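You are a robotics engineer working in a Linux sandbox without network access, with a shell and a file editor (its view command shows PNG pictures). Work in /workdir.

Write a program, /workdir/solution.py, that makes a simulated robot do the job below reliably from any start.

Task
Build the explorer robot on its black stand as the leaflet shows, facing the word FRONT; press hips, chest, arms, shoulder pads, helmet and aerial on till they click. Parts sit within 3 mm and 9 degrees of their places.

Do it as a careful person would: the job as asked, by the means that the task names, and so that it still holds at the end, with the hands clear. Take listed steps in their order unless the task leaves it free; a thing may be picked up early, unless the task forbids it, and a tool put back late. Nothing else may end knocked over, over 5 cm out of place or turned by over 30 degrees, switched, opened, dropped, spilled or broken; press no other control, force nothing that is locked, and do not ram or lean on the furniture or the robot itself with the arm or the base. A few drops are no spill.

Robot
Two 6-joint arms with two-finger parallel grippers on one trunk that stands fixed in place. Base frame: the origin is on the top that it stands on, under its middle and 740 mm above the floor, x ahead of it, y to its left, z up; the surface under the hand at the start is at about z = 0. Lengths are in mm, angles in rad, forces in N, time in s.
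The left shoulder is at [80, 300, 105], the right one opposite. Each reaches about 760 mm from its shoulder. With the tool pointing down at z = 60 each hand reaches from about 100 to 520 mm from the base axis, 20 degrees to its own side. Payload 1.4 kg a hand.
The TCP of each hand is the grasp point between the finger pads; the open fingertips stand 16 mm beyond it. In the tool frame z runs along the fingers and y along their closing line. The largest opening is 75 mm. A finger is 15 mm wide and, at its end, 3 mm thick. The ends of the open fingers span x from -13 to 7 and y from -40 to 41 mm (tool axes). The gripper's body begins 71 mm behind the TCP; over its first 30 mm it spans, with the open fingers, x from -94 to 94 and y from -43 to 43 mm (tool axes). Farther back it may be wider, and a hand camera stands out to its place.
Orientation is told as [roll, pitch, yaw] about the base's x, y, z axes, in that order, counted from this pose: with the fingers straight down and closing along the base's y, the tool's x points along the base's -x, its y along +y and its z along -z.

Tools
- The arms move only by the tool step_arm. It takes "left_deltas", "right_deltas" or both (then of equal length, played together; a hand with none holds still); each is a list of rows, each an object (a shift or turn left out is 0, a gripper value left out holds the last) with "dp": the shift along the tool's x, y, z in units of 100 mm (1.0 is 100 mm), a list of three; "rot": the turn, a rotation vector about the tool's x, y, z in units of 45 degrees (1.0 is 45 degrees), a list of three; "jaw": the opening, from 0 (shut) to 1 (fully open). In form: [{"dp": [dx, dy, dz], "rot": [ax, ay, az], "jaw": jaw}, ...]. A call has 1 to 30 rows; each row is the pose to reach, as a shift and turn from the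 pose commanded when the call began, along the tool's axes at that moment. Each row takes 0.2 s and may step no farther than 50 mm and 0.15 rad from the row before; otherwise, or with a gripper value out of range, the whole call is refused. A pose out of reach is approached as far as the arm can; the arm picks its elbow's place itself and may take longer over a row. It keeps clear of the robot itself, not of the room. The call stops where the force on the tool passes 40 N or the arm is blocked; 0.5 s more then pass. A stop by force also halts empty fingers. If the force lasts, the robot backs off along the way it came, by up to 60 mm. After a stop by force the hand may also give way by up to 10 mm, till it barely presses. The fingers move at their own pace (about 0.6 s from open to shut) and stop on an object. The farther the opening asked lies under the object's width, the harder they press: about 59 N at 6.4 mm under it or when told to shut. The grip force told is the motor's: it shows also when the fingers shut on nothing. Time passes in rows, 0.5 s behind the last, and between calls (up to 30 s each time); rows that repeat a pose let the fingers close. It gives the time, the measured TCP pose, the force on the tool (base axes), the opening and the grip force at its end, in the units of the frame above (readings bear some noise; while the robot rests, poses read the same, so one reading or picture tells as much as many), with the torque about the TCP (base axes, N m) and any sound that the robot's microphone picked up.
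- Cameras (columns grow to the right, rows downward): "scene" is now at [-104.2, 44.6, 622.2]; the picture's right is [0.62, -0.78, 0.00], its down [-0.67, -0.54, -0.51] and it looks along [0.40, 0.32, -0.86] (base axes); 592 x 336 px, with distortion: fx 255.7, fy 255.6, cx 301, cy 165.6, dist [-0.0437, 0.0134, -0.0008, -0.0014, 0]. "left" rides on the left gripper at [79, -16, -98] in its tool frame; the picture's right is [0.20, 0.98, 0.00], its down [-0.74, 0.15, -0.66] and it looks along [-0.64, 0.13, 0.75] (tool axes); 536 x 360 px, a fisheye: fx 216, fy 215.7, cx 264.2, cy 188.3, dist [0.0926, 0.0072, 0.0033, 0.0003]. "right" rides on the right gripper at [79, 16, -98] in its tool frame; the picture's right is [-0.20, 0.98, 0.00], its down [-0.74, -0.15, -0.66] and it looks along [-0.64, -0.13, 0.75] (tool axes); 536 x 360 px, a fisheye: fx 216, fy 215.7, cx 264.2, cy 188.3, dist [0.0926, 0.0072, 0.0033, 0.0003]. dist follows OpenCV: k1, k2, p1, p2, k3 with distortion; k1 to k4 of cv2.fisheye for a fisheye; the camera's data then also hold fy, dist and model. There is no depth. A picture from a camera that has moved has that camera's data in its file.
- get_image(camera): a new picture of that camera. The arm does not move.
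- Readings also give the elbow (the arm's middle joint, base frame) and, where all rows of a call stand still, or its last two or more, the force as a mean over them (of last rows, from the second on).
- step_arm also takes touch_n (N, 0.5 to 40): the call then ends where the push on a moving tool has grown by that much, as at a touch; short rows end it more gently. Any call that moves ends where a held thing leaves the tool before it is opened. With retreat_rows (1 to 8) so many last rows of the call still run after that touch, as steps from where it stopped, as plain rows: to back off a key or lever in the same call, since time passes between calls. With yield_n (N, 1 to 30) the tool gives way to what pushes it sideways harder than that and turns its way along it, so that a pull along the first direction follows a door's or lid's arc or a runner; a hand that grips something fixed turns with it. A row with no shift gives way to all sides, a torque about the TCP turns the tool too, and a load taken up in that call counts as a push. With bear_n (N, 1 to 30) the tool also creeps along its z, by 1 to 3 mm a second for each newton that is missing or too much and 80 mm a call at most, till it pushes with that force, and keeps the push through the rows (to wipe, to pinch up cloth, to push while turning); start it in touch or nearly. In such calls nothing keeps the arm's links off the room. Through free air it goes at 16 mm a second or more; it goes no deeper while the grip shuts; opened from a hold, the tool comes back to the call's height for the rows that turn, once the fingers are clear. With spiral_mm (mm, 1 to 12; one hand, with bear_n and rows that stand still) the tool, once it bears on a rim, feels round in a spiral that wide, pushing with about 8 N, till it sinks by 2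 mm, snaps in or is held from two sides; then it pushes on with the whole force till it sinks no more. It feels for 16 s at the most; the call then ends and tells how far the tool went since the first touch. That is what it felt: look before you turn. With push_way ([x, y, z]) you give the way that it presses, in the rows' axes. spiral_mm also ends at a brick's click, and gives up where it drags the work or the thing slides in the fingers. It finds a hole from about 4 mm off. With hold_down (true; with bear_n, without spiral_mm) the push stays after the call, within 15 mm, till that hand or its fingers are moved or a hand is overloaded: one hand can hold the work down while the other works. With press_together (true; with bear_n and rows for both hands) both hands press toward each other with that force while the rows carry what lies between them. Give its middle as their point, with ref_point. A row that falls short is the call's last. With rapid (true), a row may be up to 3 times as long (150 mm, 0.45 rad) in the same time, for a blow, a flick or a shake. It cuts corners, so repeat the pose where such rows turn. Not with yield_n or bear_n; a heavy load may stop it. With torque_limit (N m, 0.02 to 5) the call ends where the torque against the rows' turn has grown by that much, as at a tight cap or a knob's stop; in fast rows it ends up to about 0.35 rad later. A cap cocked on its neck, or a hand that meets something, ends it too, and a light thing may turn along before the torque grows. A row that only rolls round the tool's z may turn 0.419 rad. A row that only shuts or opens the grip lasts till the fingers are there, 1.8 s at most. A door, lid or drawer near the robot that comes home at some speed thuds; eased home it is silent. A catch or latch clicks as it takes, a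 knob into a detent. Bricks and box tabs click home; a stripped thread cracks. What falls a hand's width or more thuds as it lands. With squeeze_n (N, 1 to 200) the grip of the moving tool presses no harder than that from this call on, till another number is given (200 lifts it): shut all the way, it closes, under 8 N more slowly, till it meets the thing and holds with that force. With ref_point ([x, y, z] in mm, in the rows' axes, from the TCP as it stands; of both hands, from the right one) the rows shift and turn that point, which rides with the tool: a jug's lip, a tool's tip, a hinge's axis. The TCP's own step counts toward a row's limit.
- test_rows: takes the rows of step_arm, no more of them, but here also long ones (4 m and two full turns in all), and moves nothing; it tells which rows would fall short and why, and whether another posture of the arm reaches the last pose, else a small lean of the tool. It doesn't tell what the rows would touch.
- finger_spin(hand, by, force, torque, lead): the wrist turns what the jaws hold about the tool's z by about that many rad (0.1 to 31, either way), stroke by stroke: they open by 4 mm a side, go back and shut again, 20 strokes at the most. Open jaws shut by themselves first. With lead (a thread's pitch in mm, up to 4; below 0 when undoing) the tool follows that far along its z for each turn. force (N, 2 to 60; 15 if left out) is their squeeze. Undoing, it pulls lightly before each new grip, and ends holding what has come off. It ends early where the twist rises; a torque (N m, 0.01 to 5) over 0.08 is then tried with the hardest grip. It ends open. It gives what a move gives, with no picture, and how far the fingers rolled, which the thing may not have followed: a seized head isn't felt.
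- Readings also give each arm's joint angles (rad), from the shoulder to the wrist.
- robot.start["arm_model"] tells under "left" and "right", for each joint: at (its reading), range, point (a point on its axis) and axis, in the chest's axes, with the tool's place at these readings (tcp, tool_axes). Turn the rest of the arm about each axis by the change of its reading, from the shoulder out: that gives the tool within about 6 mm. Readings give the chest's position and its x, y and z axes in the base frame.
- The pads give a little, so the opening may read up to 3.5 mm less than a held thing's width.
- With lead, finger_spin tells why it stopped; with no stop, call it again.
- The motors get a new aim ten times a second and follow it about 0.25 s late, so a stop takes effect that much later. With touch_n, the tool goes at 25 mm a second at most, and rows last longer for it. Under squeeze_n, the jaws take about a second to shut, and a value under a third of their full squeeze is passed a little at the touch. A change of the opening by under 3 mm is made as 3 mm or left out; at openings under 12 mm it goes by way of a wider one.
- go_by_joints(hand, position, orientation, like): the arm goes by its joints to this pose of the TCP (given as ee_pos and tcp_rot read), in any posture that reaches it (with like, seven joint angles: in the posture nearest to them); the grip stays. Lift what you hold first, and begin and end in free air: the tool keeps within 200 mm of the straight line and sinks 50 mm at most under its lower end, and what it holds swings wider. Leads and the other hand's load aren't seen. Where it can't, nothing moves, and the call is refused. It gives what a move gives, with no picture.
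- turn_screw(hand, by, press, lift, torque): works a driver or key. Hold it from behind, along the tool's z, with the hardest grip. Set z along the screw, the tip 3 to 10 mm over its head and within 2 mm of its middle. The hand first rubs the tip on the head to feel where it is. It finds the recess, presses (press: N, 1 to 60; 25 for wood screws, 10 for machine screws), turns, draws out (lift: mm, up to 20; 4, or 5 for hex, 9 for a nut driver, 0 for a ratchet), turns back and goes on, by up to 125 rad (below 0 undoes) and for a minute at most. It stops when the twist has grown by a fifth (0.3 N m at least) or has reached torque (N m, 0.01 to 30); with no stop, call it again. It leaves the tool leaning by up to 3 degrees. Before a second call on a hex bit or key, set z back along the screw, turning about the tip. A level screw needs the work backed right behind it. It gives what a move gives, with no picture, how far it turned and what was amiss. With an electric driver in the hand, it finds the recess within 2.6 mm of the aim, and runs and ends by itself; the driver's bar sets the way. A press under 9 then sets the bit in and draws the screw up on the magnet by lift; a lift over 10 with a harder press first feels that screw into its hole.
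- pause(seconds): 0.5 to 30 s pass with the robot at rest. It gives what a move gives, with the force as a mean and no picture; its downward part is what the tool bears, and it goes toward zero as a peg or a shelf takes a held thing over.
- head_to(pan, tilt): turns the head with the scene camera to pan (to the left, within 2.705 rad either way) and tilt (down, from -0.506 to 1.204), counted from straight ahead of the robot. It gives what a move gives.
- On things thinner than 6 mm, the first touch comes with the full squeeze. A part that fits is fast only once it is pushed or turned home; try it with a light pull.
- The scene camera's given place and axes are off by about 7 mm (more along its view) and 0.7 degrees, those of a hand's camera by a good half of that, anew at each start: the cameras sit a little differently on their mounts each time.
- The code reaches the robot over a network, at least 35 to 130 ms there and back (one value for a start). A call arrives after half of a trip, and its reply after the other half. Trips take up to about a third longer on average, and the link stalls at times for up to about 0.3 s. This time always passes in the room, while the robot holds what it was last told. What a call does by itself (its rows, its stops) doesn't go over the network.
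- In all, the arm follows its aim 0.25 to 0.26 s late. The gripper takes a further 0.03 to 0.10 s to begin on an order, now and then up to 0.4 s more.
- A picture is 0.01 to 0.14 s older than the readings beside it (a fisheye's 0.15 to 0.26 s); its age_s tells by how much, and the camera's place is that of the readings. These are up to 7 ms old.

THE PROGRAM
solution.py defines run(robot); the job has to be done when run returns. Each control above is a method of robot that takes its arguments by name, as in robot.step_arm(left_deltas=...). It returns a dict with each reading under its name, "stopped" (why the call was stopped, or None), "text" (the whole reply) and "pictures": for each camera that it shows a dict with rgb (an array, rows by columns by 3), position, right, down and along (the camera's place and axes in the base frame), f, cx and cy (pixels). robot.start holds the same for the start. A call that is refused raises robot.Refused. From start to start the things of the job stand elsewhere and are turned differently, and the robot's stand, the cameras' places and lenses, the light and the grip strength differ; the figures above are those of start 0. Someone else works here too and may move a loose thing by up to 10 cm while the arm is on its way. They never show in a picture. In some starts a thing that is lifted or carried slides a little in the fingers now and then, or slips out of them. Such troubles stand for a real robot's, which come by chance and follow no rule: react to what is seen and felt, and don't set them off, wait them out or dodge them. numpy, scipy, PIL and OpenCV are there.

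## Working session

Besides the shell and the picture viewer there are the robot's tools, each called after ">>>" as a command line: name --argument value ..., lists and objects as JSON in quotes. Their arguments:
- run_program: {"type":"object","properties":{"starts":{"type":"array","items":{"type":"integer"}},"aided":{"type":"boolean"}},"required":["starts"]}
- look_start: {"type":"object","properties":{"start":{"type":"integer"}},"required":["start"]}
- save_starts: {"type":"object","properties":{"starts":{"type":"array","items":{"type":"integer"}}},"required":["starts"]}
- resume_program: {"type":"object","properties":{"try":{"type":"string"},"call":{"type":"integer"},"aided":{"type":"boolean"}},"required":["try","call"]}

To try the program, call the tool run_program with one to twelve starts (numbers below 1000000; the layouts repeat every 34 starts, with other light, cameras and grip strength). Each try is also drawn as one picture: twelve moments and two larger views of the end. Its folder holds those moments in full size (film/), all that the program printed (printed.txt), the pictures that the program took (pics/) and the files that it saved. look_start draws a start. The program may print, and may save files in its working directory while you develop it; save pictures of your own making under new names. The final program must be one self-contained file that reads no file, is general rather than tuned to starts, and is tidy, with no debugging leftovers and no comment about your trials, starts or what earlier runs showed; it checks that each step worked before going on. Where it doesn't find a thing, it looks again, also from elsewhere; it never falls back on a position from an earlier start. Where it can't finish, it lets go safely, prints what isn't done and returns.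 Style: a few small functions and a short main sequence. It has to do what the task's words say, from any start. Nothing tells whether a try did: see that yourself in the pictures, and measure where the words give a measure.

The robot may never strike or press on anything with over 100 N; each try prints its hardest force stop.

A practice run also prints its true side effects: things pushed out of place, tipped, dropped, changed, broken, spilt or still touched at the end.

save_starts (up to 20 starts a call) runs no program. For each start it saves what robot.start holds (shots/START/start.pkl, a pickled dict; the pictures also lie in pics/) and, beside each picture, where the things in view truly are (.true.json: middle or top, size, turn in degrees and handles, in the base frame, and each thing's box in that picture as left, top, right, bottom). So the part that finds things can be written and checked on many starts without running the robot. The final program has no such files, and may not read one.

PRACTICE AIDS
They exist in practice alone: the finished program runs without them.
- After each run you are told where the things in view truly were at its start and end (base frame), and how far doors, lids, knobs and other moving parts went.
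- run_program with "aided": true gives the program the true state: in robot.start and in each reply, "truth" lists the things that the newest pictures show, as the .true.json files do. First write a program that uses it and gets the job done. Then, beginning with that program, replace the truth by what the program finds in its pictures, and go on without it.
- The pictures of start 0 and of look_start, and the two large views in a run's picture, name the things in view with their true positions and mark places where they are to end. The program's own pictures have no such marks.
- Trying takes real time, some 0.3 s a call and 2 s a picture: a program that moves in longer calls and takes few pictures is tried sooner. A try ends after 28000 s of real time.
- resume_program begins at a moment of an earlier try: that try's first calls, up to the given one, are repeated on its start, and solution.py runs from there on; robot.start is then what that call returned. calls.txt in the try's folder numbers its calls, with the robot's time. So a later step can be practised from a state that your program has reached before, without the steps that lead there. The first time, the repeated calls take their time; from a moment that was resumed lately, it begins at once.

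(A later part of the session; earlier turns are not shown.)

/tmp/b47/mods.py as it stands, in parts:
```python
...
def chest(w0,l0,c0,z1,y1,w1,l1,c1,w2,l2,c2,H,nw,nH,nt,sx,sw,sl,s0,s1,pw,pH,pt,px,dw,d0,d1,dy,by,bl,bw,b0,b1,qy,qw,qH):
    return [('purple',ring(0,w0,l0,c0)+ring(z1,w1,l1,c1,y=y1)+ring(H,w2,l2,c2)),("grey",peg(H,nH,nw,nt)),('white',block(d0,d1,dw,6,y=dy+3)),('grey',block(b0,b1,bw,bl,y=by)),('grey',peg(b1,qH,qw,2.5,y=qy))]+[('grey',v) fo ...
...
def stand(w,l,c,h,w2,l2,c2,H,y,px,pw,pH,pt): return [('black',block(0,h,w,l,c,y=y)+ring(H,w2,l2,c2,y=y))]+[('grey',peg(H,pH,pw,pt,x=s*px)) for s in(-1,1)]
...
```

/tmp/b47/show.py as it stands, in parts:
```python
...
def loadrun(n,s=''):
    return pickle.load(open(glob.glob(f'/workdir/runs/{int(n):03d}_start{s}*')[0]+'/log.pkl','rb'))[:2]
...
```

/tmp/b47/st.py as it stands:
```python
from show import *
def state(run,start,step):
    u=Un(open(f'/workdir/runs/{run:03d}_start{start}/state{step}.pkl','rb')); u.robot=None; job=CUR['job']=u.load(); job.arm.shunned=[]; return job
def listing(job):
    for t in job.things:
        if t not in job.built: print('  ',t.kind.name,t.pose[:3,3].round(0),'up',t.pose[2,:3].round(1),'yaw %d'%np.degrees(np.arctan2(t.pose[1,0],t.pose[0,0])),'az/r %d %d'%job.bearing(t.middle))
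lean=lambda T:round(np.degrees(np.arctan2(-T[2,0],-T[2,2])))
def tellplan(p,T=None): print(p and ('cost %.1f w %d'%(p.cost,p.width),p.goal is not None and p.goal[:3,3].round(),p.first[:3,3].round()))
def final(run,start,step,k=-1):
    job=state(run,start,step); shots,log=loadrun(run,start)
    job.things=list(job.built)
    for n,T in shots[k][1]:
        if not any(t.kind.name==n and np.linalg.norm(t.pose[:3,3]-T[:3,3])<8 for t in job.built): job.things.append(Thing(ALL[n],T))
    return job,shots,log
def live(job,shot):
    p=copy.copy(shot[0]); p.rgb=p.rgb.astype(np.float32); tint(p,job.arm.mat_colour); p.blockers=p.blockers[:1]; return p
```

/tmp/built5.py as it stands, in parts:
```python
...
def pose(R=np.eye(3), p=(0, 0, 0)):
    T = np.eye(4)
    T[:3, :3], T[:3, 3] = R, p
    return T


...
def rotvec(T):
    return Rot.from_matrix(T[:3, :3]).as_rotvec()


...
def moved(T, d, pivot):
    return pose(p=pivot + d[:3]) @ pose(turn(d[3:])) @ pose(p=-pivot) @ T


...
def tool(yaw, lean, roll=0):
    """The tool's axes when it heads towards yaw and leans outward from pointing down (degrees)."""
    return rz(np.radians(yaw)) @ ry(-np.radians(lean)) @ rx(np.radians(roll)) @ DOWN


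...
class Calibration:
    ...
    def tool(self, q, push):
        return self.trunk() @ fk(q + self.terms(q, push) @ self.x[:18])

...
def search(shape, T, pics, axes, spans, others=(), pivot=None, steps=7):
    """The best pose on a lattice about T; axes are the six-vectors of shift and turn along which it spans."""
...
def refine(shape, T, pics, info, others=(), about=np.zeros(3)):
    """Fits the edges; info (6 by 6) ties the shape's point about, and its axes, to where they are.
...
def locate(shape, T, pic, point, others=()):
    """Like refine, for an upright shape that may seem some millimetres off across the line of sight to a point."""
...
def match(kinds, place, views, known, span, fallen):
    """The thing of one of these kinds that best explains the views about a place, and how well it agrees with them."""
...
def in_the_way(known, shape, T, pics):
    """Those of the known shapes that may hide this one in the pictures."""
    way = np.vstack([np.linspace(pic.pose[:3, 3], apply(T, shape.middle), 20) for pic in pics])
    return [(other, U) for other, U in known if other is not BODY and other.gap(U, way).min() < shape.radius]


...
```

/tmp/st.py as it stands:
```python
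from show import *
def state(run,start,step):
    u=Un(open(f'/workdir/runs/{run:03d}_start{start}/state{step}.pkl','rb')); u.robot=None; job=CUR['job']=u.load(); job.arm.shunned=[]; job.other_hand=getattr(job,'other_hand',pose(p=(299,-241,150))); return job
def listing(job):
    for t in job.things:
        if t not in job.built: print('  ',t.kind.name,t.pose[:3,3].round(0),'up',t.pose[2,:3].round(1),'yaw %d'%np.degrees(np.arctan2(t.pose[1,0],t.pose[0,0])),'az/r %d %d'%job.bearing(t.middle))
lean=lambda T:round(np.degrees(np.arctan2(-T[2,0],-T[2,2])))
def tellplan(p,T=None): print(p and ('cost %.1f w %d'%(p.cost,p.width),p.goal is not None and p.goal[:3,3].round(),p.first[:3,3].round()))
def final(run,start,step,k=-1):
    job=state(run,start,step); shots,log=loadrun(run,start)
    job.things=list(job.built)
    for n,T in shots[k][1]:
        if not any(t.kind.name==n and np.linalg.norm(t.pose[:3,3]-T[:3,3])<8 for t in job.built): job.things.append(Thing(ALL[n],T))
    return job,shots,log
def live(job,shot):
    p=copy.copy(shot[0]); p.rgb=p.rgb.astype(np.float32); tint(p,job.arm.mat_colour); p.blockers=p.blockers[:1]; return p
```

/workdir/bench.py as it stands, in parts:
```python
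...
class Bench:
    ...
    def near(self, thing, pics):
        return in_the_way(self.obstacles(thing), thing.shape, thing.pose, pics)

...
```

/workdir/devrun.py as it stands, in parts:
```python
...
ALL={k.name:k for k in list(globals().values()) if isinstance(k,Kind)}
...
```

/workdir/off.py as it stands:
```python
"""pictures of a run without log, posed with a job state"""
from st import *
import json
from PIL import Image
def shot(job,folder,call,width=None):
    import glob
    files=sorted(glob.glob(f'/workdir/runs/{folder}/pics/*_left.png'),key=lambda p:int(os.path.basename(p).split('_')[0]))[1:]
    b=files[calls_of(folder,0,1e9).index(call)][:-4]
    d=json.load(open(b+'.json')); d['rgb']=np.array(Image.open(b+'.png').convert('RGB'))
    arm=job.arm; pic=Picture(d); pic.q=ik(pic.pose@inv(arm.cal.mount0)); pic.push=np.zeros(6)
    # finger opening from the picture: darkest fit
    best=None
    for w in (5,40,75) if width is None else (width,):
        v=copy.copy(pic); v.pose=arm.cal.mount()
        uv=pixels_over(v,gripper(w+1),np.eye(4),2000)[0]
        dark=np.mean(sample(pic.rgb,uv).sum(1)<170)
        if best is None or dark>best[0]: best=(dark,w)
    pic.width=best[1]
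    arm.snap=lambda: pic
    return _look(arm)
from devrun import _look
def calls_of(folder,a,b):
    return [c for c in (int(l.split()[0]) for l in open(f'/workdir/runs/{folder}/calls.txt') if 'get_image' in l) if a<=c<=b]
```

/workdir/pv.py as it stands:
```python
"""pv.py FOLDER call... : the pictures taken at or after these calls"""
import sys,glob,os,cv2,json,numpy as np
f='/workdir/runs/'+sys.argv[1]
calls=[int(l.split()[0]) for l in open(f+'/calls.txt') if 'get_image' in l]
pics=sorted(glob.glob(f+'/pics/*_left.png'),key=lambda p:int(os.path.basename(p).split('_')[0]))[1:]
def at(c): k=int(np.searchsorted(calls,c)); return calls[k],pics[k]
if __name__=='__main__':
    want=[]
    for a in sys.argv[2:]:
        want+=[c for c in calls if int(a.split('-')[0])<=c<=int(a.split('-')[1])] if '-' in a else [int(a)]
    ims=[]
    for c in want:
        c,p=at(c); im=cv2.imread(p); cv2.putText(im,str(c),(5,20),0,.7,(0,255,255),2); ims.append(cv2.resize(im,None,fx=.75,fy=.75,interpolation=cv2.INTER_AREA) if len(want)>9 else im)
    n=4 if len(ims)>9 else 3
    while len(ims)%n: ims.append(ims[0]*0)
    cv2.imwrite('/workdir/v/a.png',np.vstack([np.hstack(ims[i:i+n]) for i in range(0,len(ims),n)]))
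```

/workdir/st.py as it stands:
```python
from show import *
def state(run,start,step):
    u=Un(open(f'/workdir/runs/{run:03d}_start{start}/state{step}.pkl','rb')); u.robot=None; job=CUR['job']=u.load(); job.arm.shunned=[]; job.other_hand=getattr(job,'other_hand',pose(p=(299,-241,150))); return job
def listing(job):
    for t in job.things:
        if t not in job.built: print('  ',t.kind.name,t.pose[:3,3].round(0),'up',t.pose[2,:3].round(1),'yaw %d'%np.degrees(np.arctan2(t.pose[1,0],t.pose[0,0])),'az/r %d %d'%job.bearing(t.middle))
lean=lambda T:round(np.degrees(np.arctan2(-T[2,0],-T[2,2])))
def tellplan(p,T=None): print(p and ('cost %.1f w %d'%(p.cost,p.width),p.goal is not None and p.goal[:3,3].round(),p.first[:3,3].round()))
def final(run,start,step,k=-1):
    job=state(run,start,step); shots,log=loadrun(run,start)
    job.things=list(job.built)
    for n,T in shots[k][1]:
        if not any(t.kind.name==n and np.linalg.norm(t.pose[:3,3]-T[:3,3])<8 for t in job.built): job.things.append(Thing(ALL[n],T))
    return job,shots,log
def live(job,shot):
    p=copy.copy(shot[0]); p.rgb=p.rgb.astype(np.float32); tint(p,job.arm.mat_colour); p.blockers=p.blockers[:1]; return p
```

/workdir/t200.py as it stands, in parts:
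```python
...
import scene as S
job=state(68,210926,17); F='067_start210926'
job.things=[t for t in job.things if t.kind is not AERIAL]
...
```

View /workdir/v/a.png

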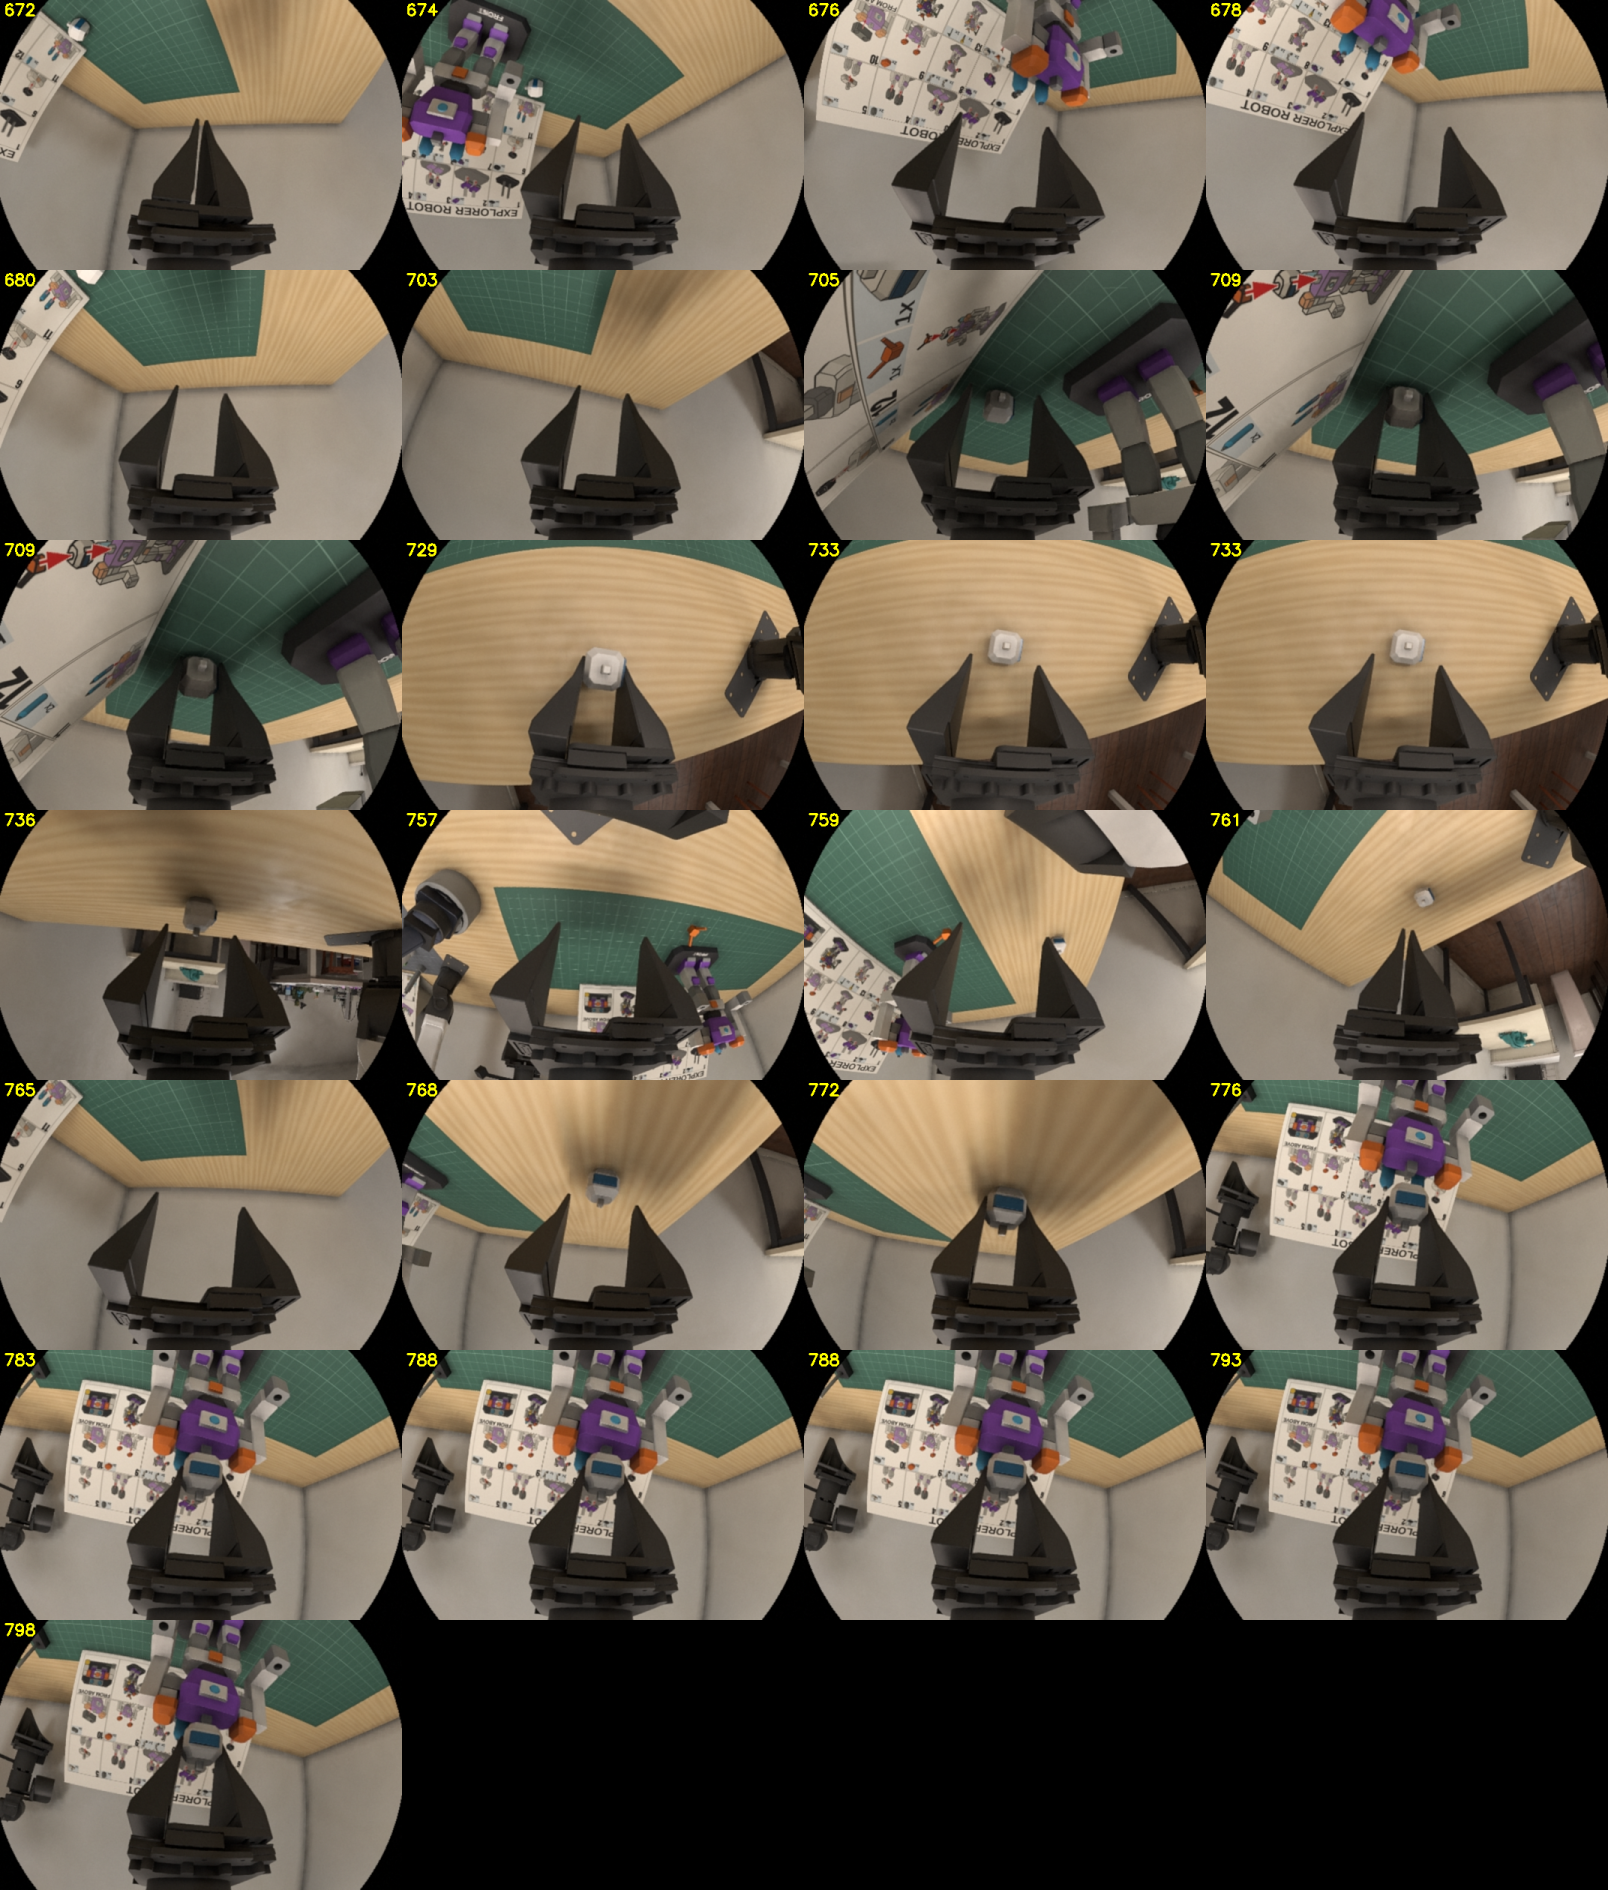

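```bash
cd /workdir && cat > t201.py <<'EOF'
import sys; sys.argv=['x','067_start210926']
from pv import *
ims=[]
for c in (768,772,776,778,783,788,803,823,843,854,882,886,890,892,895,904):
    c,p=at(c); im=cv2.imread(p)[90:230,200:340]; im=cv2.resize(np.clip(im*1.5,0,255).astype(np.uint8),None,fx=3,fy=3,interpolation=cv2.INTER_CUBIC); cv2.putText(im,str(c),(5,20),0,.7,(0,255,255),2); ims.append(im)
cv2.imwrite('v/a.png',np.vstack([np.hstack(ims[i:i+4]) for i in range(0,16,4)]))
EOF
python3 t201.py
```

```text
(no output)
```

View /workdir/v/a.png

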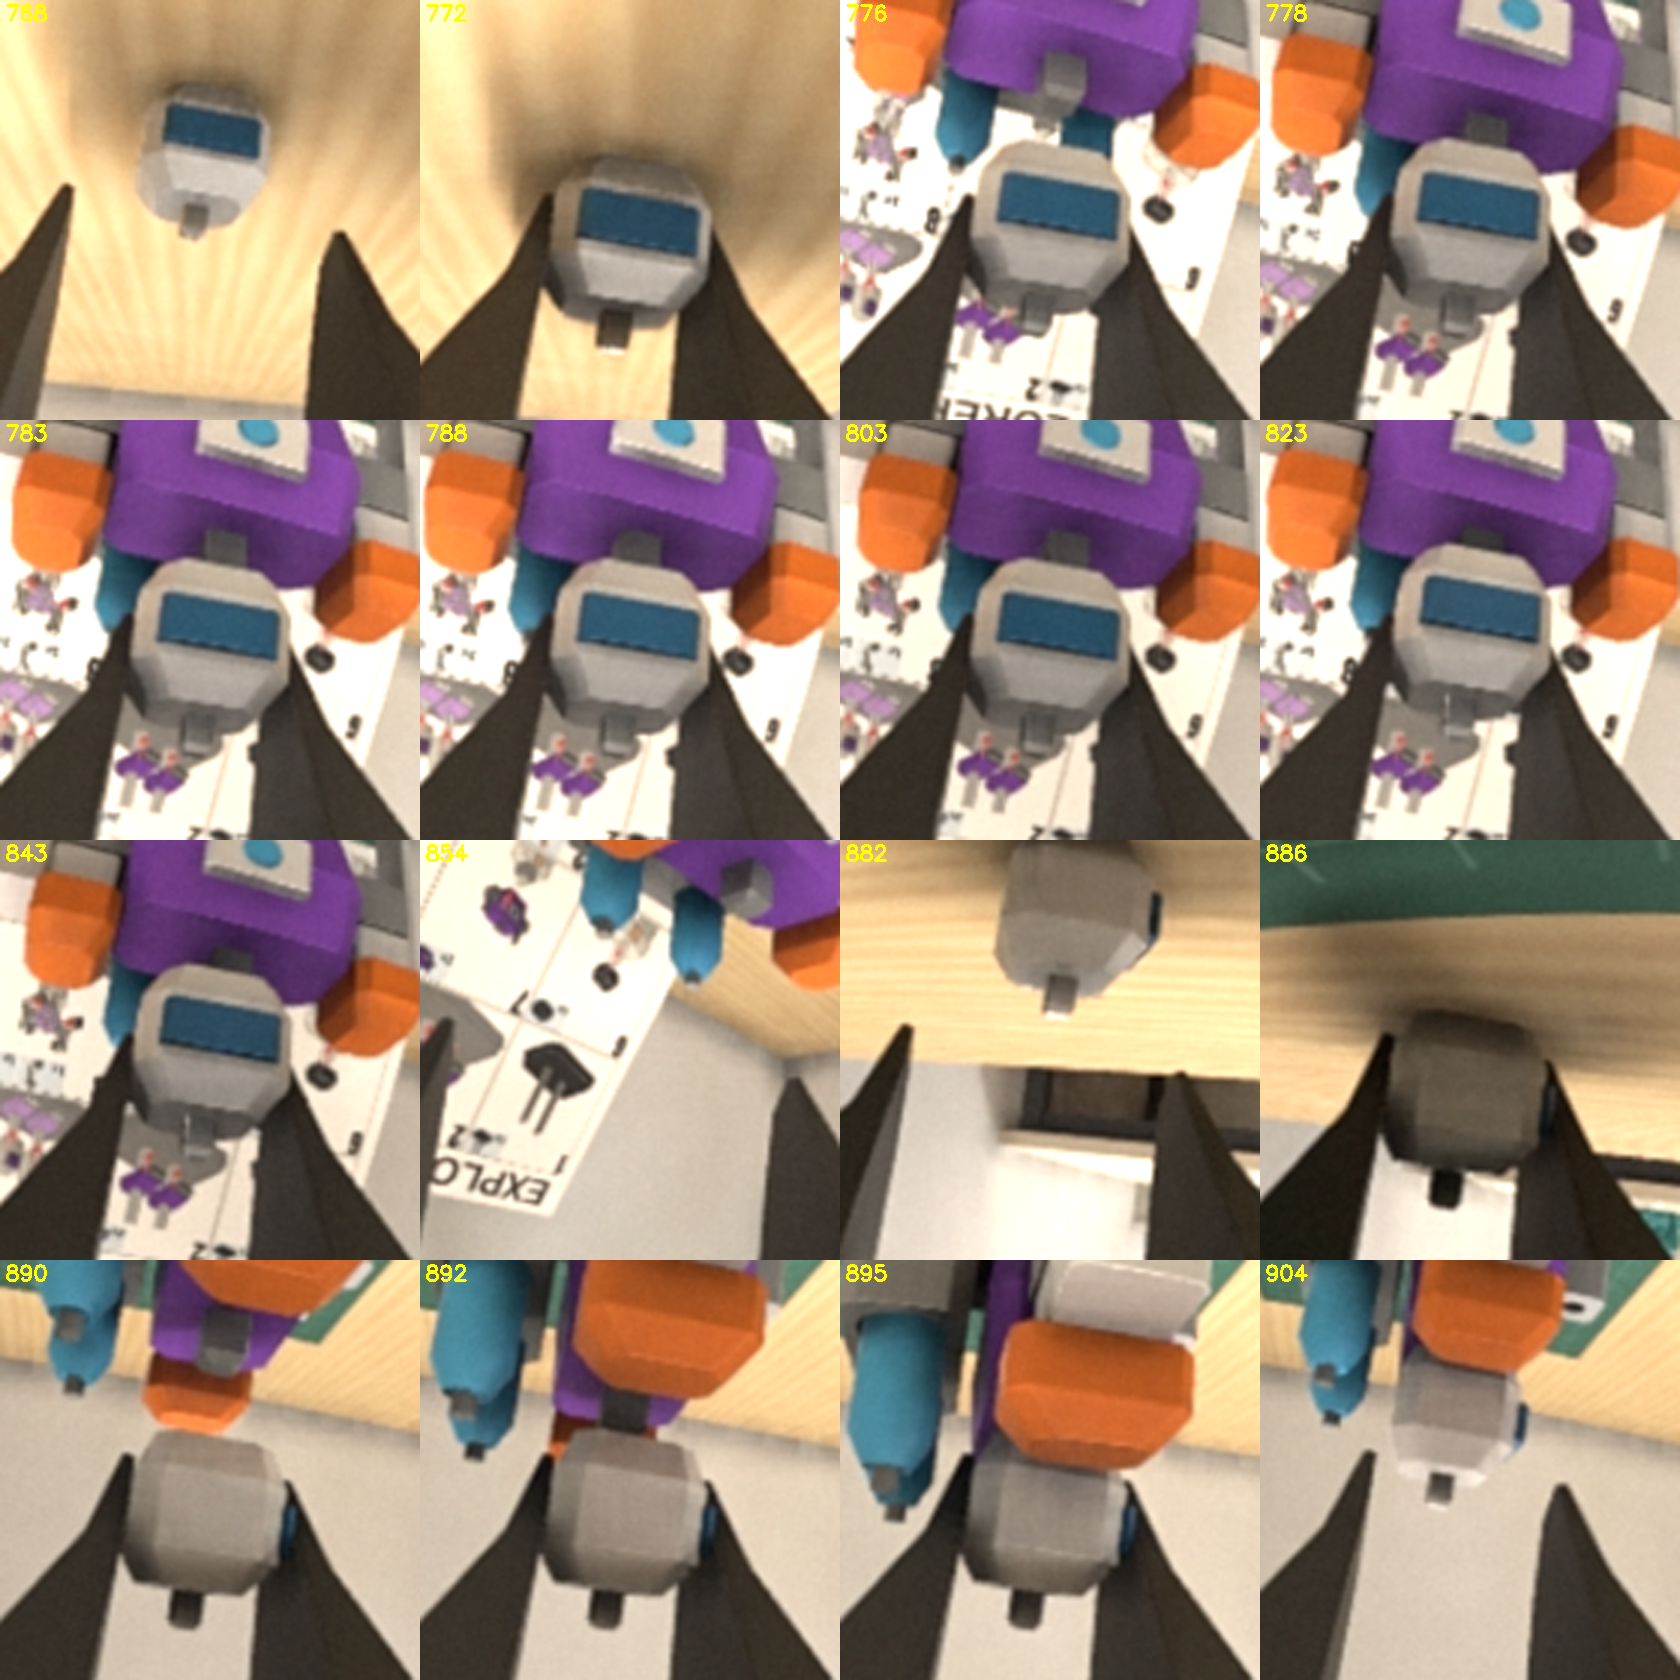

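```bash
cd /workdir && cat > t202.py <<'EOF'
from off import *
job=state(68,210926,16); F='067_start210926'
seat=job.seat(); chest=seat.support
job.things=[t for t in job.things if t.kind is not HELMET]
for c in (776,778,783,788,793,798,803,808,813,818,823,828,833,838,843,890,892):
    pic=shot(job,F,c,31)
    T,sh,n=locate(chest.shape,chest.pose,pic,seat.at()[:3,3],job.near(chest,[pic]))
    T,sh,n=refine(chest.shape,T,[pic],np.diag([.1,.1,.1,1e7,1e7,1e2]),job.near(chest,[pic]))
    place=T@pose(p=seat.offset)
    H=place.copy(); H[:3,3]=pic.tool[:3,3]+3*pic.tool[:3,2]-[0,0,15]
    H=search(HELMET.shape,H,[pic],np.eye(6)[:3],(8,8,8),steps=8)
    for _ in range(2): H,s2,n2=refine(HELMET.shape,H,[pic],np.diag([.01]*3+[30]*3),about=np.array([0,0,15.]))
    D=inv(place)@H; G=inv(H)@pic.tool
    print(c,'chest %.2f %d'%(sh,n),'helmet %.2f %d'%(s2,n2),'off',D[:3,3].round(1),'rot',(rotvec(D)*57).round(1),'tcp in helmet',G[:3,3].round(1),'lean',lean(pic.tool),'q',pic.q.round(2))
EOF
python3 t202.py
```

```text
776 chest 0.31 193 helmet 0.33 117 off [-0.2  1.2 28.7] rot [ 0.7 -0.8  3. ] tcp in helmet [ 0.  -3.1 24.2] lean 32 q [ 0.05  0.25  1.08  1.39  1.25 -0.59]
778 chest 0.27 202 helmet 0.35 119 off [ 2.5 -2.1 14. ] rot [-0.2 -1.6  4. ] tcp in helmet [-0.  -2.9 24.1] lean 31 q [ 0.05  0.22  1.17  1.34  1.25 -0.59]
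783 chest 0.30 197 helmet 0.35 120 off [ 2.4 -3.2 15.8] rot [ 0.1 -1.3  3.9] tcp in helmet [-0.  -3.  24.1] lean 31 q [ 0.05  0.21  1.17  1.34  1.25 -0.59]
788 chest 0.28 204 helmet 0.34 120 off [ 0.9 -1.7 13.9] rot [-0.1 -1.3  4.4] tcp in helmet [-0.1 -2.9 24. ] lean 31 q [ 0.05  0.22  1.16  1.34  1.25 -0.59]
793 chest 0.28 200 helmet 0.35 120 off [ 1.6 -1.1 15.6] rot [-0.2 -1.4  3.8] tcp in helmet [-0.  -2.9 24.1] lean 31 q [ 0.06  0.22  1.16  1.34  1.25 -0.58]
798 chest 0.28 202 helmet 0.36 120 off [ 2.3 -2.2 15.6] rot [-0.1 -1.4  3.3] tcp in helmet [-0.  -2.9 24.1] lean 31 q [ 0.05  0.22  1.17  1.34  1.25 -0.6 ]
803 chest 0.28 197 helmet 0.36 121 off [ 3.7 -4.6 16.7] rot [-0.1 -1.2  3.8] tcp in helmet [-0.  -2.9 24. ] lean 31 q [ 0.05  0.21  1.18  1.34  1.25 -0.59]
808 chest 0.27 206 helmet 0.34 119 off [-2.2  0.9 13.6] rot [-0.6 -1.6  3.6] tcp in helmet [ 0.1 -3.1 24.2] lean 31 q [ 0.05  0.24  1.14  1.35  1.26 -0.59]
813 chest 0.29 200 helmet 0.34 117 off [-0.7  1.  16.4] rot [ 0.1 -1.9  3.5] tcp in helmet [ 0.1 -3.2 24.1] lean 31 q [ 0.06  0.24  1.14  1.35  1.26 -0.58]
818 chest 0.26 203 helmet 0.33 120 off [ 0.2 -0.1 15.9] rot [-0.5 -1.6  3.9] tcp in helmet [-0.1 -2.8 24. ] lean 31 q [ 0.05  0.24  1.14  1.35  1.25 -0.59]
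823 chest 0.27 199 helmet 0.24 117 off [ 2.3 -3.4 12.5] rot [ 0.6 -5.6 -4.4] tcp in helmet [ 1.5 -1.6 27. ] lean 31 q [ 0.06  0.22  1.17  1.34  1.26 -0.59]
828 chest 0.28 198 helmet 0.27 121 off [ 3.4 -5.6 18.6] rot [ 3.  -4.6 -1.5] tcp in helmet [-0.3  2.8 24. ] lean 31 q [ 0.05  0.23  1.13  1.36  1.24 -0.6 ]
833 chest 0.28 197 helmet 0.25 113 off [ 3.4 -5.2 14.6] rot [ 0.5 -5.7 -3.9] tcp in helmet [ 1.7 -1.9 27.2] lean 31 q [ 0.05  0.22  1.16  1.35  1.25 -0.59]
838 chest 0.28 198 helmet 0.25 115 off [ 3.7 -4.2 16.4] rot [ 0.8 -6.6 -6.1] tcp in helmet [ 1.6 -2.1 27.3] lean 31 q [ 0.05  0.22  1.15  1.36  1.25 -0.6 ]
843 chest 0.26 193 helmet 0.23 124 off [  6.  -11.   19.3] rot [ 2.8 -3.6 -0.5] tcp in helmet [ 0.   2.6 24.2] lean 31 q [ 0.05  0.2   1.17  1.35  1.25 -0.6 ]
890 chest 0.25 117 helmet 0.25 106 off [ 0.2  0.1 30.4] rot [ 0.  -1.8  0.3] tcp in helmet [ 1.  -1.3 16.6] lean 44 q [0.34 0.22 1.2  1.37 2.25 0.96]
892 chest 0.25 110 helmet 0.26 111 off [ 2.3 -1.8 15.1] rot [-0.5 -2.2  0.3] tcp in helmet [ 0.4 -1.4 16.5] lean 43 q [0.34 0.19 1.29 1.31 2.24 0.96]
```

```bash
cd /workdir && cat > t203.py <<'EOF'
from off import *
job=state(68,210926,16); F='067_start210926'
seat=job.seat(); chest=seat.support; stand=job.all(STAND)[0]
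job.things=[t for t in job.things if t.kind is not HELMET]
yaw=lambda T:np.degrees(np.arctan2(T[1,0],T[0,0]))
print('stand',yaw(stand.pose))
for c in (581,776,778,783,788,793,818,854,890,892,904,907):
    pic=shot(job,F,c,31)
    T,sh,n=locate(chest.shape,chest.pose,pic,seat.at()[:3,3],job.near(chest,[pic]))
    T,sh,n=refine(chest.shape,T,[pic],np.diag([.1,.1,.1,1e7,1e7,1e2]),job.near(chest,[pic]))
    S,s3,n3=refine(stand.shape,stand.pose,[pic],np.diag([.1,.1,.1,1e7,1e7,1e2]),job.near(stand,[pic]))
    place=T@pose(p=seat.offset)
    H=place.copy(); H[:3,3]=pic.tool[:3,3]+3*pic.tool[:3,2]-[0,0,15]
    H=search(HELMET.shape,H,[pic],np.eye(6)[:3],(8,8,8),steps=8)
    for _ in range(2): H,s2,n2=refine(HELMET.shape,H,[pic],np.diag([.01]*3+[30]*3),about=np.array([0,0,15.]))
    G=inv(H)@pic.tool
    print(c,'chest yaw %.1f (%.2f) stand %.1f (%.2f %d) helmet %.1f'%(yaw(T),sh,yaw(S),s3,n3,yaw(H)),'tool y yaw %.1f'%np.degrees(np.arctan2(pic.tool[1,1],pic.tool[0,1])),'y in helmet',(G[:3,1]*57).round(1))
EOF
python3 t203.py
```

```text
stand -136.54119398768677
581 chest yaw -136.3 (0.32) stand -134.2 (0.40 20) helmet -142.3 tool y yaw 63.4 y in helmet [-51.4 -24.6  -1.9]
776 chest yaw -136.3 (0.30) stand -136.9 (0.32 26) helmet -133.3 tool y yaw 49.2 y in helmet [-56.9  -2.5   0.3]
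778 chest yaw -136.6 (0.27) stand -135.0 (0.43 30) helmet -132.6 tool y yaw 49.0 y in helmet [-57.   -1.6   0.5]
783 chest yaw -137.0 (0.30) stand -135.1 (0.41 30) helmet -133.1 tool y yaw 48.7 y in helmet [-57.   -1.8   0.5]
788 chest yaw -137.0 (0.28) stand -135.0 (0.44 29) helmet -132.7 tool y yaw 48.9 y in helmet [-57.   -1.5   0.4]
793 chest yaw -136.8 (0.28) stand -134.8 (0.43 29) helmet -132.9 tool y yaw 49.1 y in helmet [-57.   -2.    0.6]
818 chest yaw -136.5 (0.26) stand -134.7 (0.42 28) helmet -132.6 tool y yaw 49.1 y in helmet [-57.   -1.7   0.5]
854 chest yaw -136.4 (0.31) stand -135.3 (0.41 8) helmet -137.3 tool y yaw 77.4 y in helmet [-46.8 -32.3  -4.8]
890 chest yaw -136.3 (0.25) stand -136.5 (0.00 0) helmet -135.9 tool y yaw 133.8 y in helmet [ -0.2 -57.    0.3]
892 chest yaw -136.1 (0.25) stand -134.0 (0.41 6) helmet -135.8 tool y yaw 133.8 y in helmet [ -0.4 -57.    0.1]
904 chest yaw -137.3 (0.11) stand -134.7 (0.41 10) helmet -138.5 tool y yaw 132.9 y in helmet [  1.3 -57.   -0.9]
907 chest yaw -138.4 (0.00) stand -137.7 (0.17 88) helmet -135.0 tool y yaw 30.6 y in helmet [-55.2  14.2  -0. ]
```

```bash
cd /workdir && cat > t204.py <<'EOF'
import glob,re,numpy as np,collections
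rows=[]
for f in sorted(glob.glob('runs/0[56]*/printed.txt')):
    if int(f[5:8])<54: continue
    kind=None; cur=None
    for l in open(f):
        m=re.match(r'\s+seen (.*?) [0-9.]+ \[',l)
        if m: kind=m.group(1)
        m=re.match(r'\s+gripped (\S+) in hand \[(.*?)\]',l)
        if m:
            cur=dict(f=f[5:20],kind=kind,dw=float(m.group(1)),d=np.array(m.group(2).split(),float),n=0,turned=0); rows.append(cur)
        if cur and l.startswith('  engaged'): cur['n']+=1
        if cur and 'TURNED' in l: cur['turned']+=1
by=collections.defaultdict(list)
for r in rows: by[r['kind']].append(r)
for k,rs in by.items():
    e=np.array([np.hypot(r['d'][3],r['d'][5]) for r in rs]); n=np.array([r['n'] for r in rs])
    print(k,len(rs),'misalign pct50/90/max',np.percentile(e,[50,90,100]).round(1),'landings',np.bincount(n))
print()
for r in rows:
    e=np.hypot(r['d'][3],r['d'][5])
    if r['kind'] not in('flag','tank','lantern') and (e>3 or r['n']>2): print(r['f'],r['kind'],r['dw'],r['d'],'landings',r['n'],'turned',r['turned'])
EOF
python3 t204.py
```

```text
boot 3 misalign pct50/90/max [0.2 0.9 1.1] landings [1 2]
shin 2 misalign pct50/90/max [0.6 0.7 0.7] landings [0 2]
thigh 2 misalign pct50/90/max [0.6 0.6 0.6] landings [0 2]
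helmet 2 misalign pct50/90/max [1.3 1.5 1.6] landings [1 1]
chest 2 misalign pct50/90/max [1.4 1.7 1.7] landings [1 0 1]
aerial 3 misalign pct50/90/max [1.4 2.9 3.3] landings [2 1]
hips 2 misalign pct50/90/max [0.7 1.  1. ] landings [1 0 1]
waist 1 misalign pct50/90/max [1.3 1.3 1.3] landings [0 1]
right arm 2 misalign pct50/90/max [1.1 1.3 1.3] landings [1 1]
left arm 2 misalign pct50/90/max [1.4 2.3 2.6] landings [1 1]
shoulder pad 3 misalign pct50/90/max [0.7 1.3 1.5] landings [1 2]
backpack 1 misalign pct50/90/max [0.5 0.5 0.5] landings [0 1]
tank 2 misalign pct50/90/max [1.9 1.9 1.9] landings [0 2]
lantern 1 misalign pct50/90/max [1.9 1.9 1.9] landings [0 1]
flag 1 misalign pct50/90/max [13.1 13.1 13.1] landings [0 1]

068_start210926 aerial -0.5 [-3.01 -0.32 -0.97  2.81  0.17  1.64] landings 0 turned 1
```

```bash
cd /workdir && ls runs | tail -60 | tr '\n' ' '; grep -a -m3 "gripped" runs/060*/printed.txt | head; grep -a -m3 "seen" runs/060*/printed.txt | head -3; df -h /workdir | tail -1
```

```text
048_start11 048_start12 048_start9 049_start12 050_start12 051_start0 051_start10 051_start12 051_start9 052_start12 052_start13 052_start14 052_start9 053_start15 053_start16 053_start17 053_start18 054_start20 054_start21 056_start22 056_start23 056_start24 056_start54 057_start19 057_start25 057_start26 057_start27 057_start28 057_start29 057_start30 057_start31 057_start32 057_start33 058_start26 059_start26 060_start56 060_start57 060_start58 060_start59 060_start60 060_start66 061_start0 062_start56 063_start111 063_start34 063_start43 063_start62 063_start77 064_start60 065_start56 066_start145 066_start47 066_start68 067_start191532 067_start210926 067_start493925 067_start607446 067_start764640 067_start931399 068_start210926 runs/060_start56/printed.txt:  gripped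 -1.0 share 0.34 in hand [-1.25 -0.03 -1.08 -0.87  0.25 -0.83]
runs/060_start56/printed.txt:  gripped -1.0 share 0.4 in hand [-1.49 -0.12 -0.07 -0.65 -0.49 -1.2 ]
runs/060_start56/printed.txt:  gripped -1.0 share 0.24 in hand [-0.86  0.06 -0.46 -0.62  0.49 -0.78]
runs/060_start57/printed.txt:  gripped -1.1 share 0.29 in hand [-1.4   0.61  1.16 -0.21  0.65 -0.27]
runs/060_start57/printed.txt:  gripped -1.1 share 0.31 in hand [-0.48  0.6  -0.22 -0.69 -0.04 -0.58]
runs/060_start57/printed.txt:  gripped -0.7 share 0.15 in hand [ 0.53  0.35  0.69 -0.87  0.17 -1.05]
runs/060_start58/printed.txt:  gripped -1.1 share 0.32 in hand [-0.62  0.33  0.55 -0.12 -0.13 -0.72]
runs/060_start58/printed.txt:  gripped -1.1 share 0.3 in hand [0.97 0.3  0.92 0.1  0.26 0.08]
runs/060_start58/printed.txt:  gripped -1.1 share 0.3 in hand [-0.13  0.55  0.07 -0.26 -0.15 -0.04]
runs/060_start59/printed.txt:  gripped -1.3 share 0.37 in hand [-1.47  0.33  0.12 -1.22  0.69 -1.29]
runs/060_start56/printed.txt:  seen boot 0.28 [-0.26 -0.22 -0.    0.    0.    0.26]
runs/060_start56/printed.txt:  seen boot 0.29 [-0.11  0.1  -0.   -0.    0.    0.13]
runs/060_start56/printed.txt:  seen shin 0.3 [ 0.47 -0.54 -0.    0.   -0.    0.06]
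/dev/vda        252G   13G   69G  16% /
```

```bash
cd /workdir && sed -i 's/gripped (\\S+) in hand/gripped (\\S+) (?:share \\S+ )?in hand/; s/<54/<51/' t204.py && python3 t204.py
```

```text
boot 66 misalign pct50/90/max [0.4 1.2 2.1] landings [10 56]
shin 80 misalign pct50/90/max [0.8 1.8 2.8] landings [24 54  1  1]
thigh 59 misalign pct50/90/max [0.6 1.5 4. ] landings [ 3 56]
chest 41 misalign pct50/90/max [1.5 2.6 3.6] landings [17 18  2  2  1  0  1]
helmet 46 misalign pct50/90/max [1.2 2.  2.9] landings [30 15  0  1]
aerial 42 misalign pct50/90/max [1.  3.2 5.1] landings [28 11  2  1]
hips 27 misalign pct50/90/max [0.5 0.8 1.3] landings [ 2 22  2  1]
waist 26 misalign pct50/90/max [0.9 1.6 2.7] landings [ 1 25]
right arm 76 misalign pct50/90/max [0.8 1.6 2.8] landings [52 23  1]
left arm 46 misalign pct50/90/max [0.9 2.6 4.6] landings [25 15  2  0  1  0  1  0  1  0  0  1]
shoulder pad 65 misalign pct50/90/max [1.2 2.9 5.1] landings [26 35  2  1  0  1]
backpack 21 misalign pct50/90/max [0.4 0.7 1.2] landings [ 4 17]
tank 33 misalign pct50/90/max [ 2.7  8.4 13.1] landings [ 1 29  2  1]
lantern 12 misalign pct50/90/max [ 6.6  9.8 10.4] landings [ 0 12]
flag 22 misalign pct50/90/max [14.4 20.3 31.6] landings [10  8  1  0  0  0  0  0  3]

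051_start12/pri hips -0.6 [-1.01 -0.12  1.05  0.42  0.12  0.03] landings 3 turned 0
051_start9/prin thigh -1.4 [-0.12  0.45  0.09 -1.57 -0.01 -3.57] landings 1 turned 0
052_start13/pri shoulder pad -1.0 [-0.58  0.38  0.81 -1.61 -0.44 -3.05] landings 0 turned 0
052_start14/pri thigh -0.8 [-1.62  1.79 -0.27 -3.13  0.32 -2.51] landings 0 turned 0
052_start14/pri left arm -0.8 [-2.73  0.48  2.53 -0.29 -0.43 -0.02] landings 8 turned 0
052_start14/pri shoulder pad -0.9 [-0.33  0.23  1.57 -1.86  0.27 -2.89] landings 1 turned 0
052_start14/pri shoulder pad -0.9 [-3.29  0.39  0.12 -0.67 -0.41 -1.24] landings 3 turned 0
052_start9/prin thigh -1.4 [ 0.9   0.46  1.4  -1.89  0.03 -3.22] landings 1 turned 0
053_start16/pri left arm -0.8 [ 1.93  1.9   2.91 -3.78  0.2  -2.66] landings 4 turned 0
053_start16/pri shoulder pad -1.0 [-0.48  0.21  1.54 -2.09 -0.21 -3.11] landings 1 turned 0
053_start18/pri aerial -1.5 [ 0.76  0.29  0.32  0.39 -0.39  0.39] landings 3 turned 0
054_start20/pri chest -0.8 [-3.9   1.77  5.39 -3.57  0.47  0.26] landings 0 turned 0
054_start21/pri chest -0.8 [-0.11 -0.37  0.25 -0.62  0.23 -1.15] landings 3 turned 0
054_start21/pri left arm -0.9 [-0.54  0.99  0.51 -2.43  0.47 -3.22] landings 11 turned 0
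056_start24/pri chest -0.4 [ 3.77 -0.76 -0.11  0.59  1.03  0.15] landings 6 turned 0
056_start54/pri helmet -0.7 [ 2.14  0.66  0.13 -1.4   0.47 -1.15] landings 3 turned 0
060_start57/pri aerial -1.3 [ 3.82 -1.22  0.42  1.91  0.65  3.03] landings 0 turned 0
060_start57/pri chest -0.9 [ 0.87  0.14  0.68 -0.36 -0.03  0.15] landings 3 turned 0
060_start57/pri shoulder pad -0.7 [-1.    0.24  0.3  -1.72  0.08 -3.14] landings 1 turned 0
060_start58/pri chest -0.6 [ 2.96  0.16  1.48 -2.17  0.82 -2.59] landings 0 turned 0
060_start60/pri chest -0.7 [ 1.11 -0.44  1.02  1.21  0.48  0.93] landings 4 turned 0
060_start60/pri aerial -1.3 [ 3.71  0.6  -0.08 -2.22  0.36 -2.37] landings 0 turned 0
060_start60/pri shoulder pad -0.9 [-0.42  0.3   0.47 -1.59  0.25 -3.29] landings 1 turned 0
060_start66/pri aerial -1.1 [-4.41  1.06  1.26 -3.98  1.99 -3.14] landings 0 turned 0
060_start66/pri chest -0.3 [-0.13  0.35  1.58 -2.44  0.34 -2.58] landings 1 turned 0
060_start66/pri shoulder pad -1.1 [ 0.39  0.03  0.5  -1.87 -0.09 -2.41] landings 1 turned 0
060_start66/pri shoulder pad -0.9 [-2.    0.26  0.34  0.04 -0.18 -1.54] landings 5 turned 0
066_start145/pr shin -1.0 [-2.43  0.54 -1.14 -0.52 -0.38 -0.53] landings 3 turned 0
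066_start145/pr aerial -1.4 [ 4.77  0.1  -1.95 -2.29  0.87 -4.51] landings 0 turned 0
066_start68/pri left arm -0.7 [-1.78  1.45 -1.96 -2.64  0.74 -3.35] landings 6 turned 0
066_start68/pri shoulder pad -1.1 [ 0.41  0.48  0.67 -3.3  -0.12 -3.86] landings 1 turned 0
068_start210926 aerial -0.5 [-3.01 -0.32 -0.97  2.81  0.17  1.64] landings 0 turned 1
```

```bash
cd /workdir && cat show.py | head -30; cat > t205.py <<'EOF'
from st import *
import glob
def aligned(kind,H):
    """in-hand pose H turned so that the nearest grip axis lies along the tool's y"""
    y=H[1,:3]; axes=[s*S[:3,:3]@a for _,a,_,_ in kind.grips for s in(1,-1) for S in kind.spins]
    a=max(axes,key=lambda a:a@y); w=np.cross(H[:3,:3]@a,Y)
    return moved(H,np.r_[0*Z,w],3*Z),w
for run,start in [(66,68),(66,145),(66,47),(60,66),(60,58),(60,57),(60,60),(60,56),(60,59),(68,210926)]:
    try: shots,log=loadrun(run,start); job=state(run,start,0)
    except Exception as e: print(run,start,e); continue
    last=None; count=0
    for i,s in enumerate(shots):
        name=s[2]
        if not name: last=None; continue
        if last==name:
            count+=1
            if count>1: continue
        else: count=0
        last=name; kind=ALL[name]
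        if kind in (FLAG,TANK,LANTERN): continue
        A,w=aligned(kind,s[3])
        if np.degrees(np.linalg.norm(w))<2 or count: continue
        pic=live(job,s); out=[]
        others=[(ALL[n].shape,T) for n,T in s[1] if n!=name]
        for H in (s[3],A):
            T=pic.tool@H; grip=inv(H)[:3,3]; oth=in_the_way(others,kind.shape,T,[pic])
            U,sh,n=refine(kind.shape,T,[pic],np.diag([1,1,1,1e5,1e5,1e5]),oth,grip); V=U
            for _ in range(2): V,s2,_n=refine(kind.shape,V,[pic],np.diag([.3]*3+[100]*3),oth,grip)
            out.append('%.2f -> %.2f %s'%(sh,s2,np.degrees(aligned(kind,inv(pic.tool)@V)[1])[[0,2]].round(1)))
        print(run,start,i,name,np.degrees(w)[[0,2]].round(1),'| est',out[0],'| aligned',out[1])
EOF
python3 t205.py
```

```text
from devrun import *
from look import virt
from mont import *
import glob
def loadrun(n,s=''):
    return pickle.load(open(glob.glob(f'/workdir/runs/{int(n):03d}_start{s}*')[0]+'/log.pkl','rb'))[:2]
def overlay(shot,k=2):
    p,things,held,in_hand,idx=shot[:5]
    im=up(p.rgb[:,:,::-1].copy(),k); p=copy.copy(p); p.rgb=p.rgb.astype(np.float32)
    L=[(ALL[n].shape,T) for n,T in things if n!=held and n in ALL]
    if held: L.append((ALL[held].shape,p.tool@in_hand))
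    p.blockers=p.blockers[:1]
    for s,T in L:
        if np.linalg.norm(T[:3,3]-p.pose[:3,3])>330 or not p.shows(p.project(apply(T,s.middle)),-40): continue
        for u in Outline(s,T,p,[o for o in L if o[1] is not T],3).uv: cv2.circle(im,(int((u[0]+.5)*k*8-4),int((u[1]+.5)*k*8-4)),6,(0,255,255),-1,cv2.LINE_AA,3)
    return im
if __name__=='__main__':
    shots,log=loadrun(*sys.argv[1].split(':'))
    ims=[overlay(shots[int(i)])[80:640,236:836] for i in sys.argv[2:]]
    print(len(shots)); mont(ims,min(3,len(ims)))
66 68 88 left arm [2.7 3.3] | est 0.20 -> 0.22 [0.3 0.2] | aligned 0.11 -> 0.27 [-0.5 -0.3]
66 68 102 shoulder pad [1.5 2.2] | est 0.34 -> 0.49 [0.2 0.1] | aligned 0.39 -> 0.49 [0.2 0. ]
66 68 112 shoulder pad [3.3 3.9] | est 0.34 -> 0.53 [1.  0.1] | aligned 0.51 -> 0.54 [ 0.7 -0. ]
66 145 48 helmet [0.5 2.1] | est 0.15 -> 0.17 [0.7 1.5] | aligned 0.15 -> 0.17 [0.7 1.4]
66 145 78 chest [1.3 2.3] | est 0.30 -> 0.33 [2.1 2.7] | aligned 0.14 -> 0.33 [2.1 2.8]
66 145 87 aerial [2.3 4.5] | est 0.21 -> 0.36 [2.7 2.3] | aligned 0.31 -> 0.35 [-0.1  0.6]
66 145 98 left arm [-0.6 -2.9] | est 0.11 -> 0.18 [ 2.6 -1.1] | aligned 0.09 -> 0.18 [ 2.6 -0.9]
66 47 65 chest [2.1 1.5] | est 0.31 -> 0.33 [2.7 1.1] | aligned 0.16 -> 0.33 [2.7 1.1]
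60 66 24 shin [2.2 0.9] | est 0.25 -> 0.27 [1.2 1.1] | aligned 0.23 -> 0.27 [1.2 1.1]
60 66 30 thigh [0.8 2.1] | est 0.23 -> 0.30 [-0.5  0.3] | aligned 0.26 -> 0.30 [-0.6  0.2]
60 66 71 aerial [4.1 3.1] | est 0.18 -> 0.24 [5.3 2.1] | aligned 0.15 -> 0.23 [4.8 2.1]
60 66 102 chest [2.5 2.6] | est 0.24 -> 0.36 [4.  1.6] | aligned 0.14 -> 0.36 [4.  1.6]
60 66 139 shoulder pad [1.9 2.4] | est 0.39 -> 0.53 [1.5 0.8] | aligned 0.40 -> 0.53 [1.4 0.7]
60 58 51 chest [2.2 2.6] | est 0.26 -> 0.37 [2.3 1.3] | aligned 0.18 -> 0.37 [2.3 1.3]
60 57 35 shin [1.8 1.6] | est 0.19 -> 0.22 [1.7 2. ] | aligned 0.19 -> 0.22 [1.7 1.9]
60 57 85 aerial [-1.9 -3. ] | est 0.11 -> 0.32 [0.1 1.7] | aligned 0.09 -> 0.31 [0.7 2.3]
60 57 162 shoulder pad [1.7 3.2] | est 0.23 -> 0.36 [0.5 0.5] | aligned 0.28 -> 0.37 [-0.2 -0. ]
60 60 14 shin [1.3 2. ] | est 0.26 -> 0.28 [0.9 3.3] | aligned 0.27 -> 0.27 [0.7 1. ]
60 60 82 aerial [2.2 2.4] | est 0.06 -> 0.30 [ 0.6 -0.9] | aligned 0.05 -> 0.30 [ 0.3 -1.2]
60 60 105 shoulder pad [1.6 3.3] | est 0.39 -> 0.47 [0.1 1.1] | aligned 0.38 -> 0.46 [-0.2  1. ]
60 59 14 shin [1.3 1.9] | est 0.27 -> 0.27 [0.8 1.7] | aligned 0.25 -> 0.27 [0.8 1.7]
60 59 62 right arm [-2.4 -1.5] | est 0.26 -> 0.33 [-0.7  0. ] | aligned 0.32 -> 0.33 [-0.7  0. ]
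68 210926 65 aerial [-2.8 -1.6] | est 0.20 -> 0.33 [-0.2 -1.9] | aligned 0.22 -> 0.33 [-0.1 -1.9]
68 210926 120 left arm [-2.2 -1.4] | est 0.28 -> 0.33 [-0.9 -1.2] | aligned 0.25 -> 0.33 [-0.9 -1.2]
```

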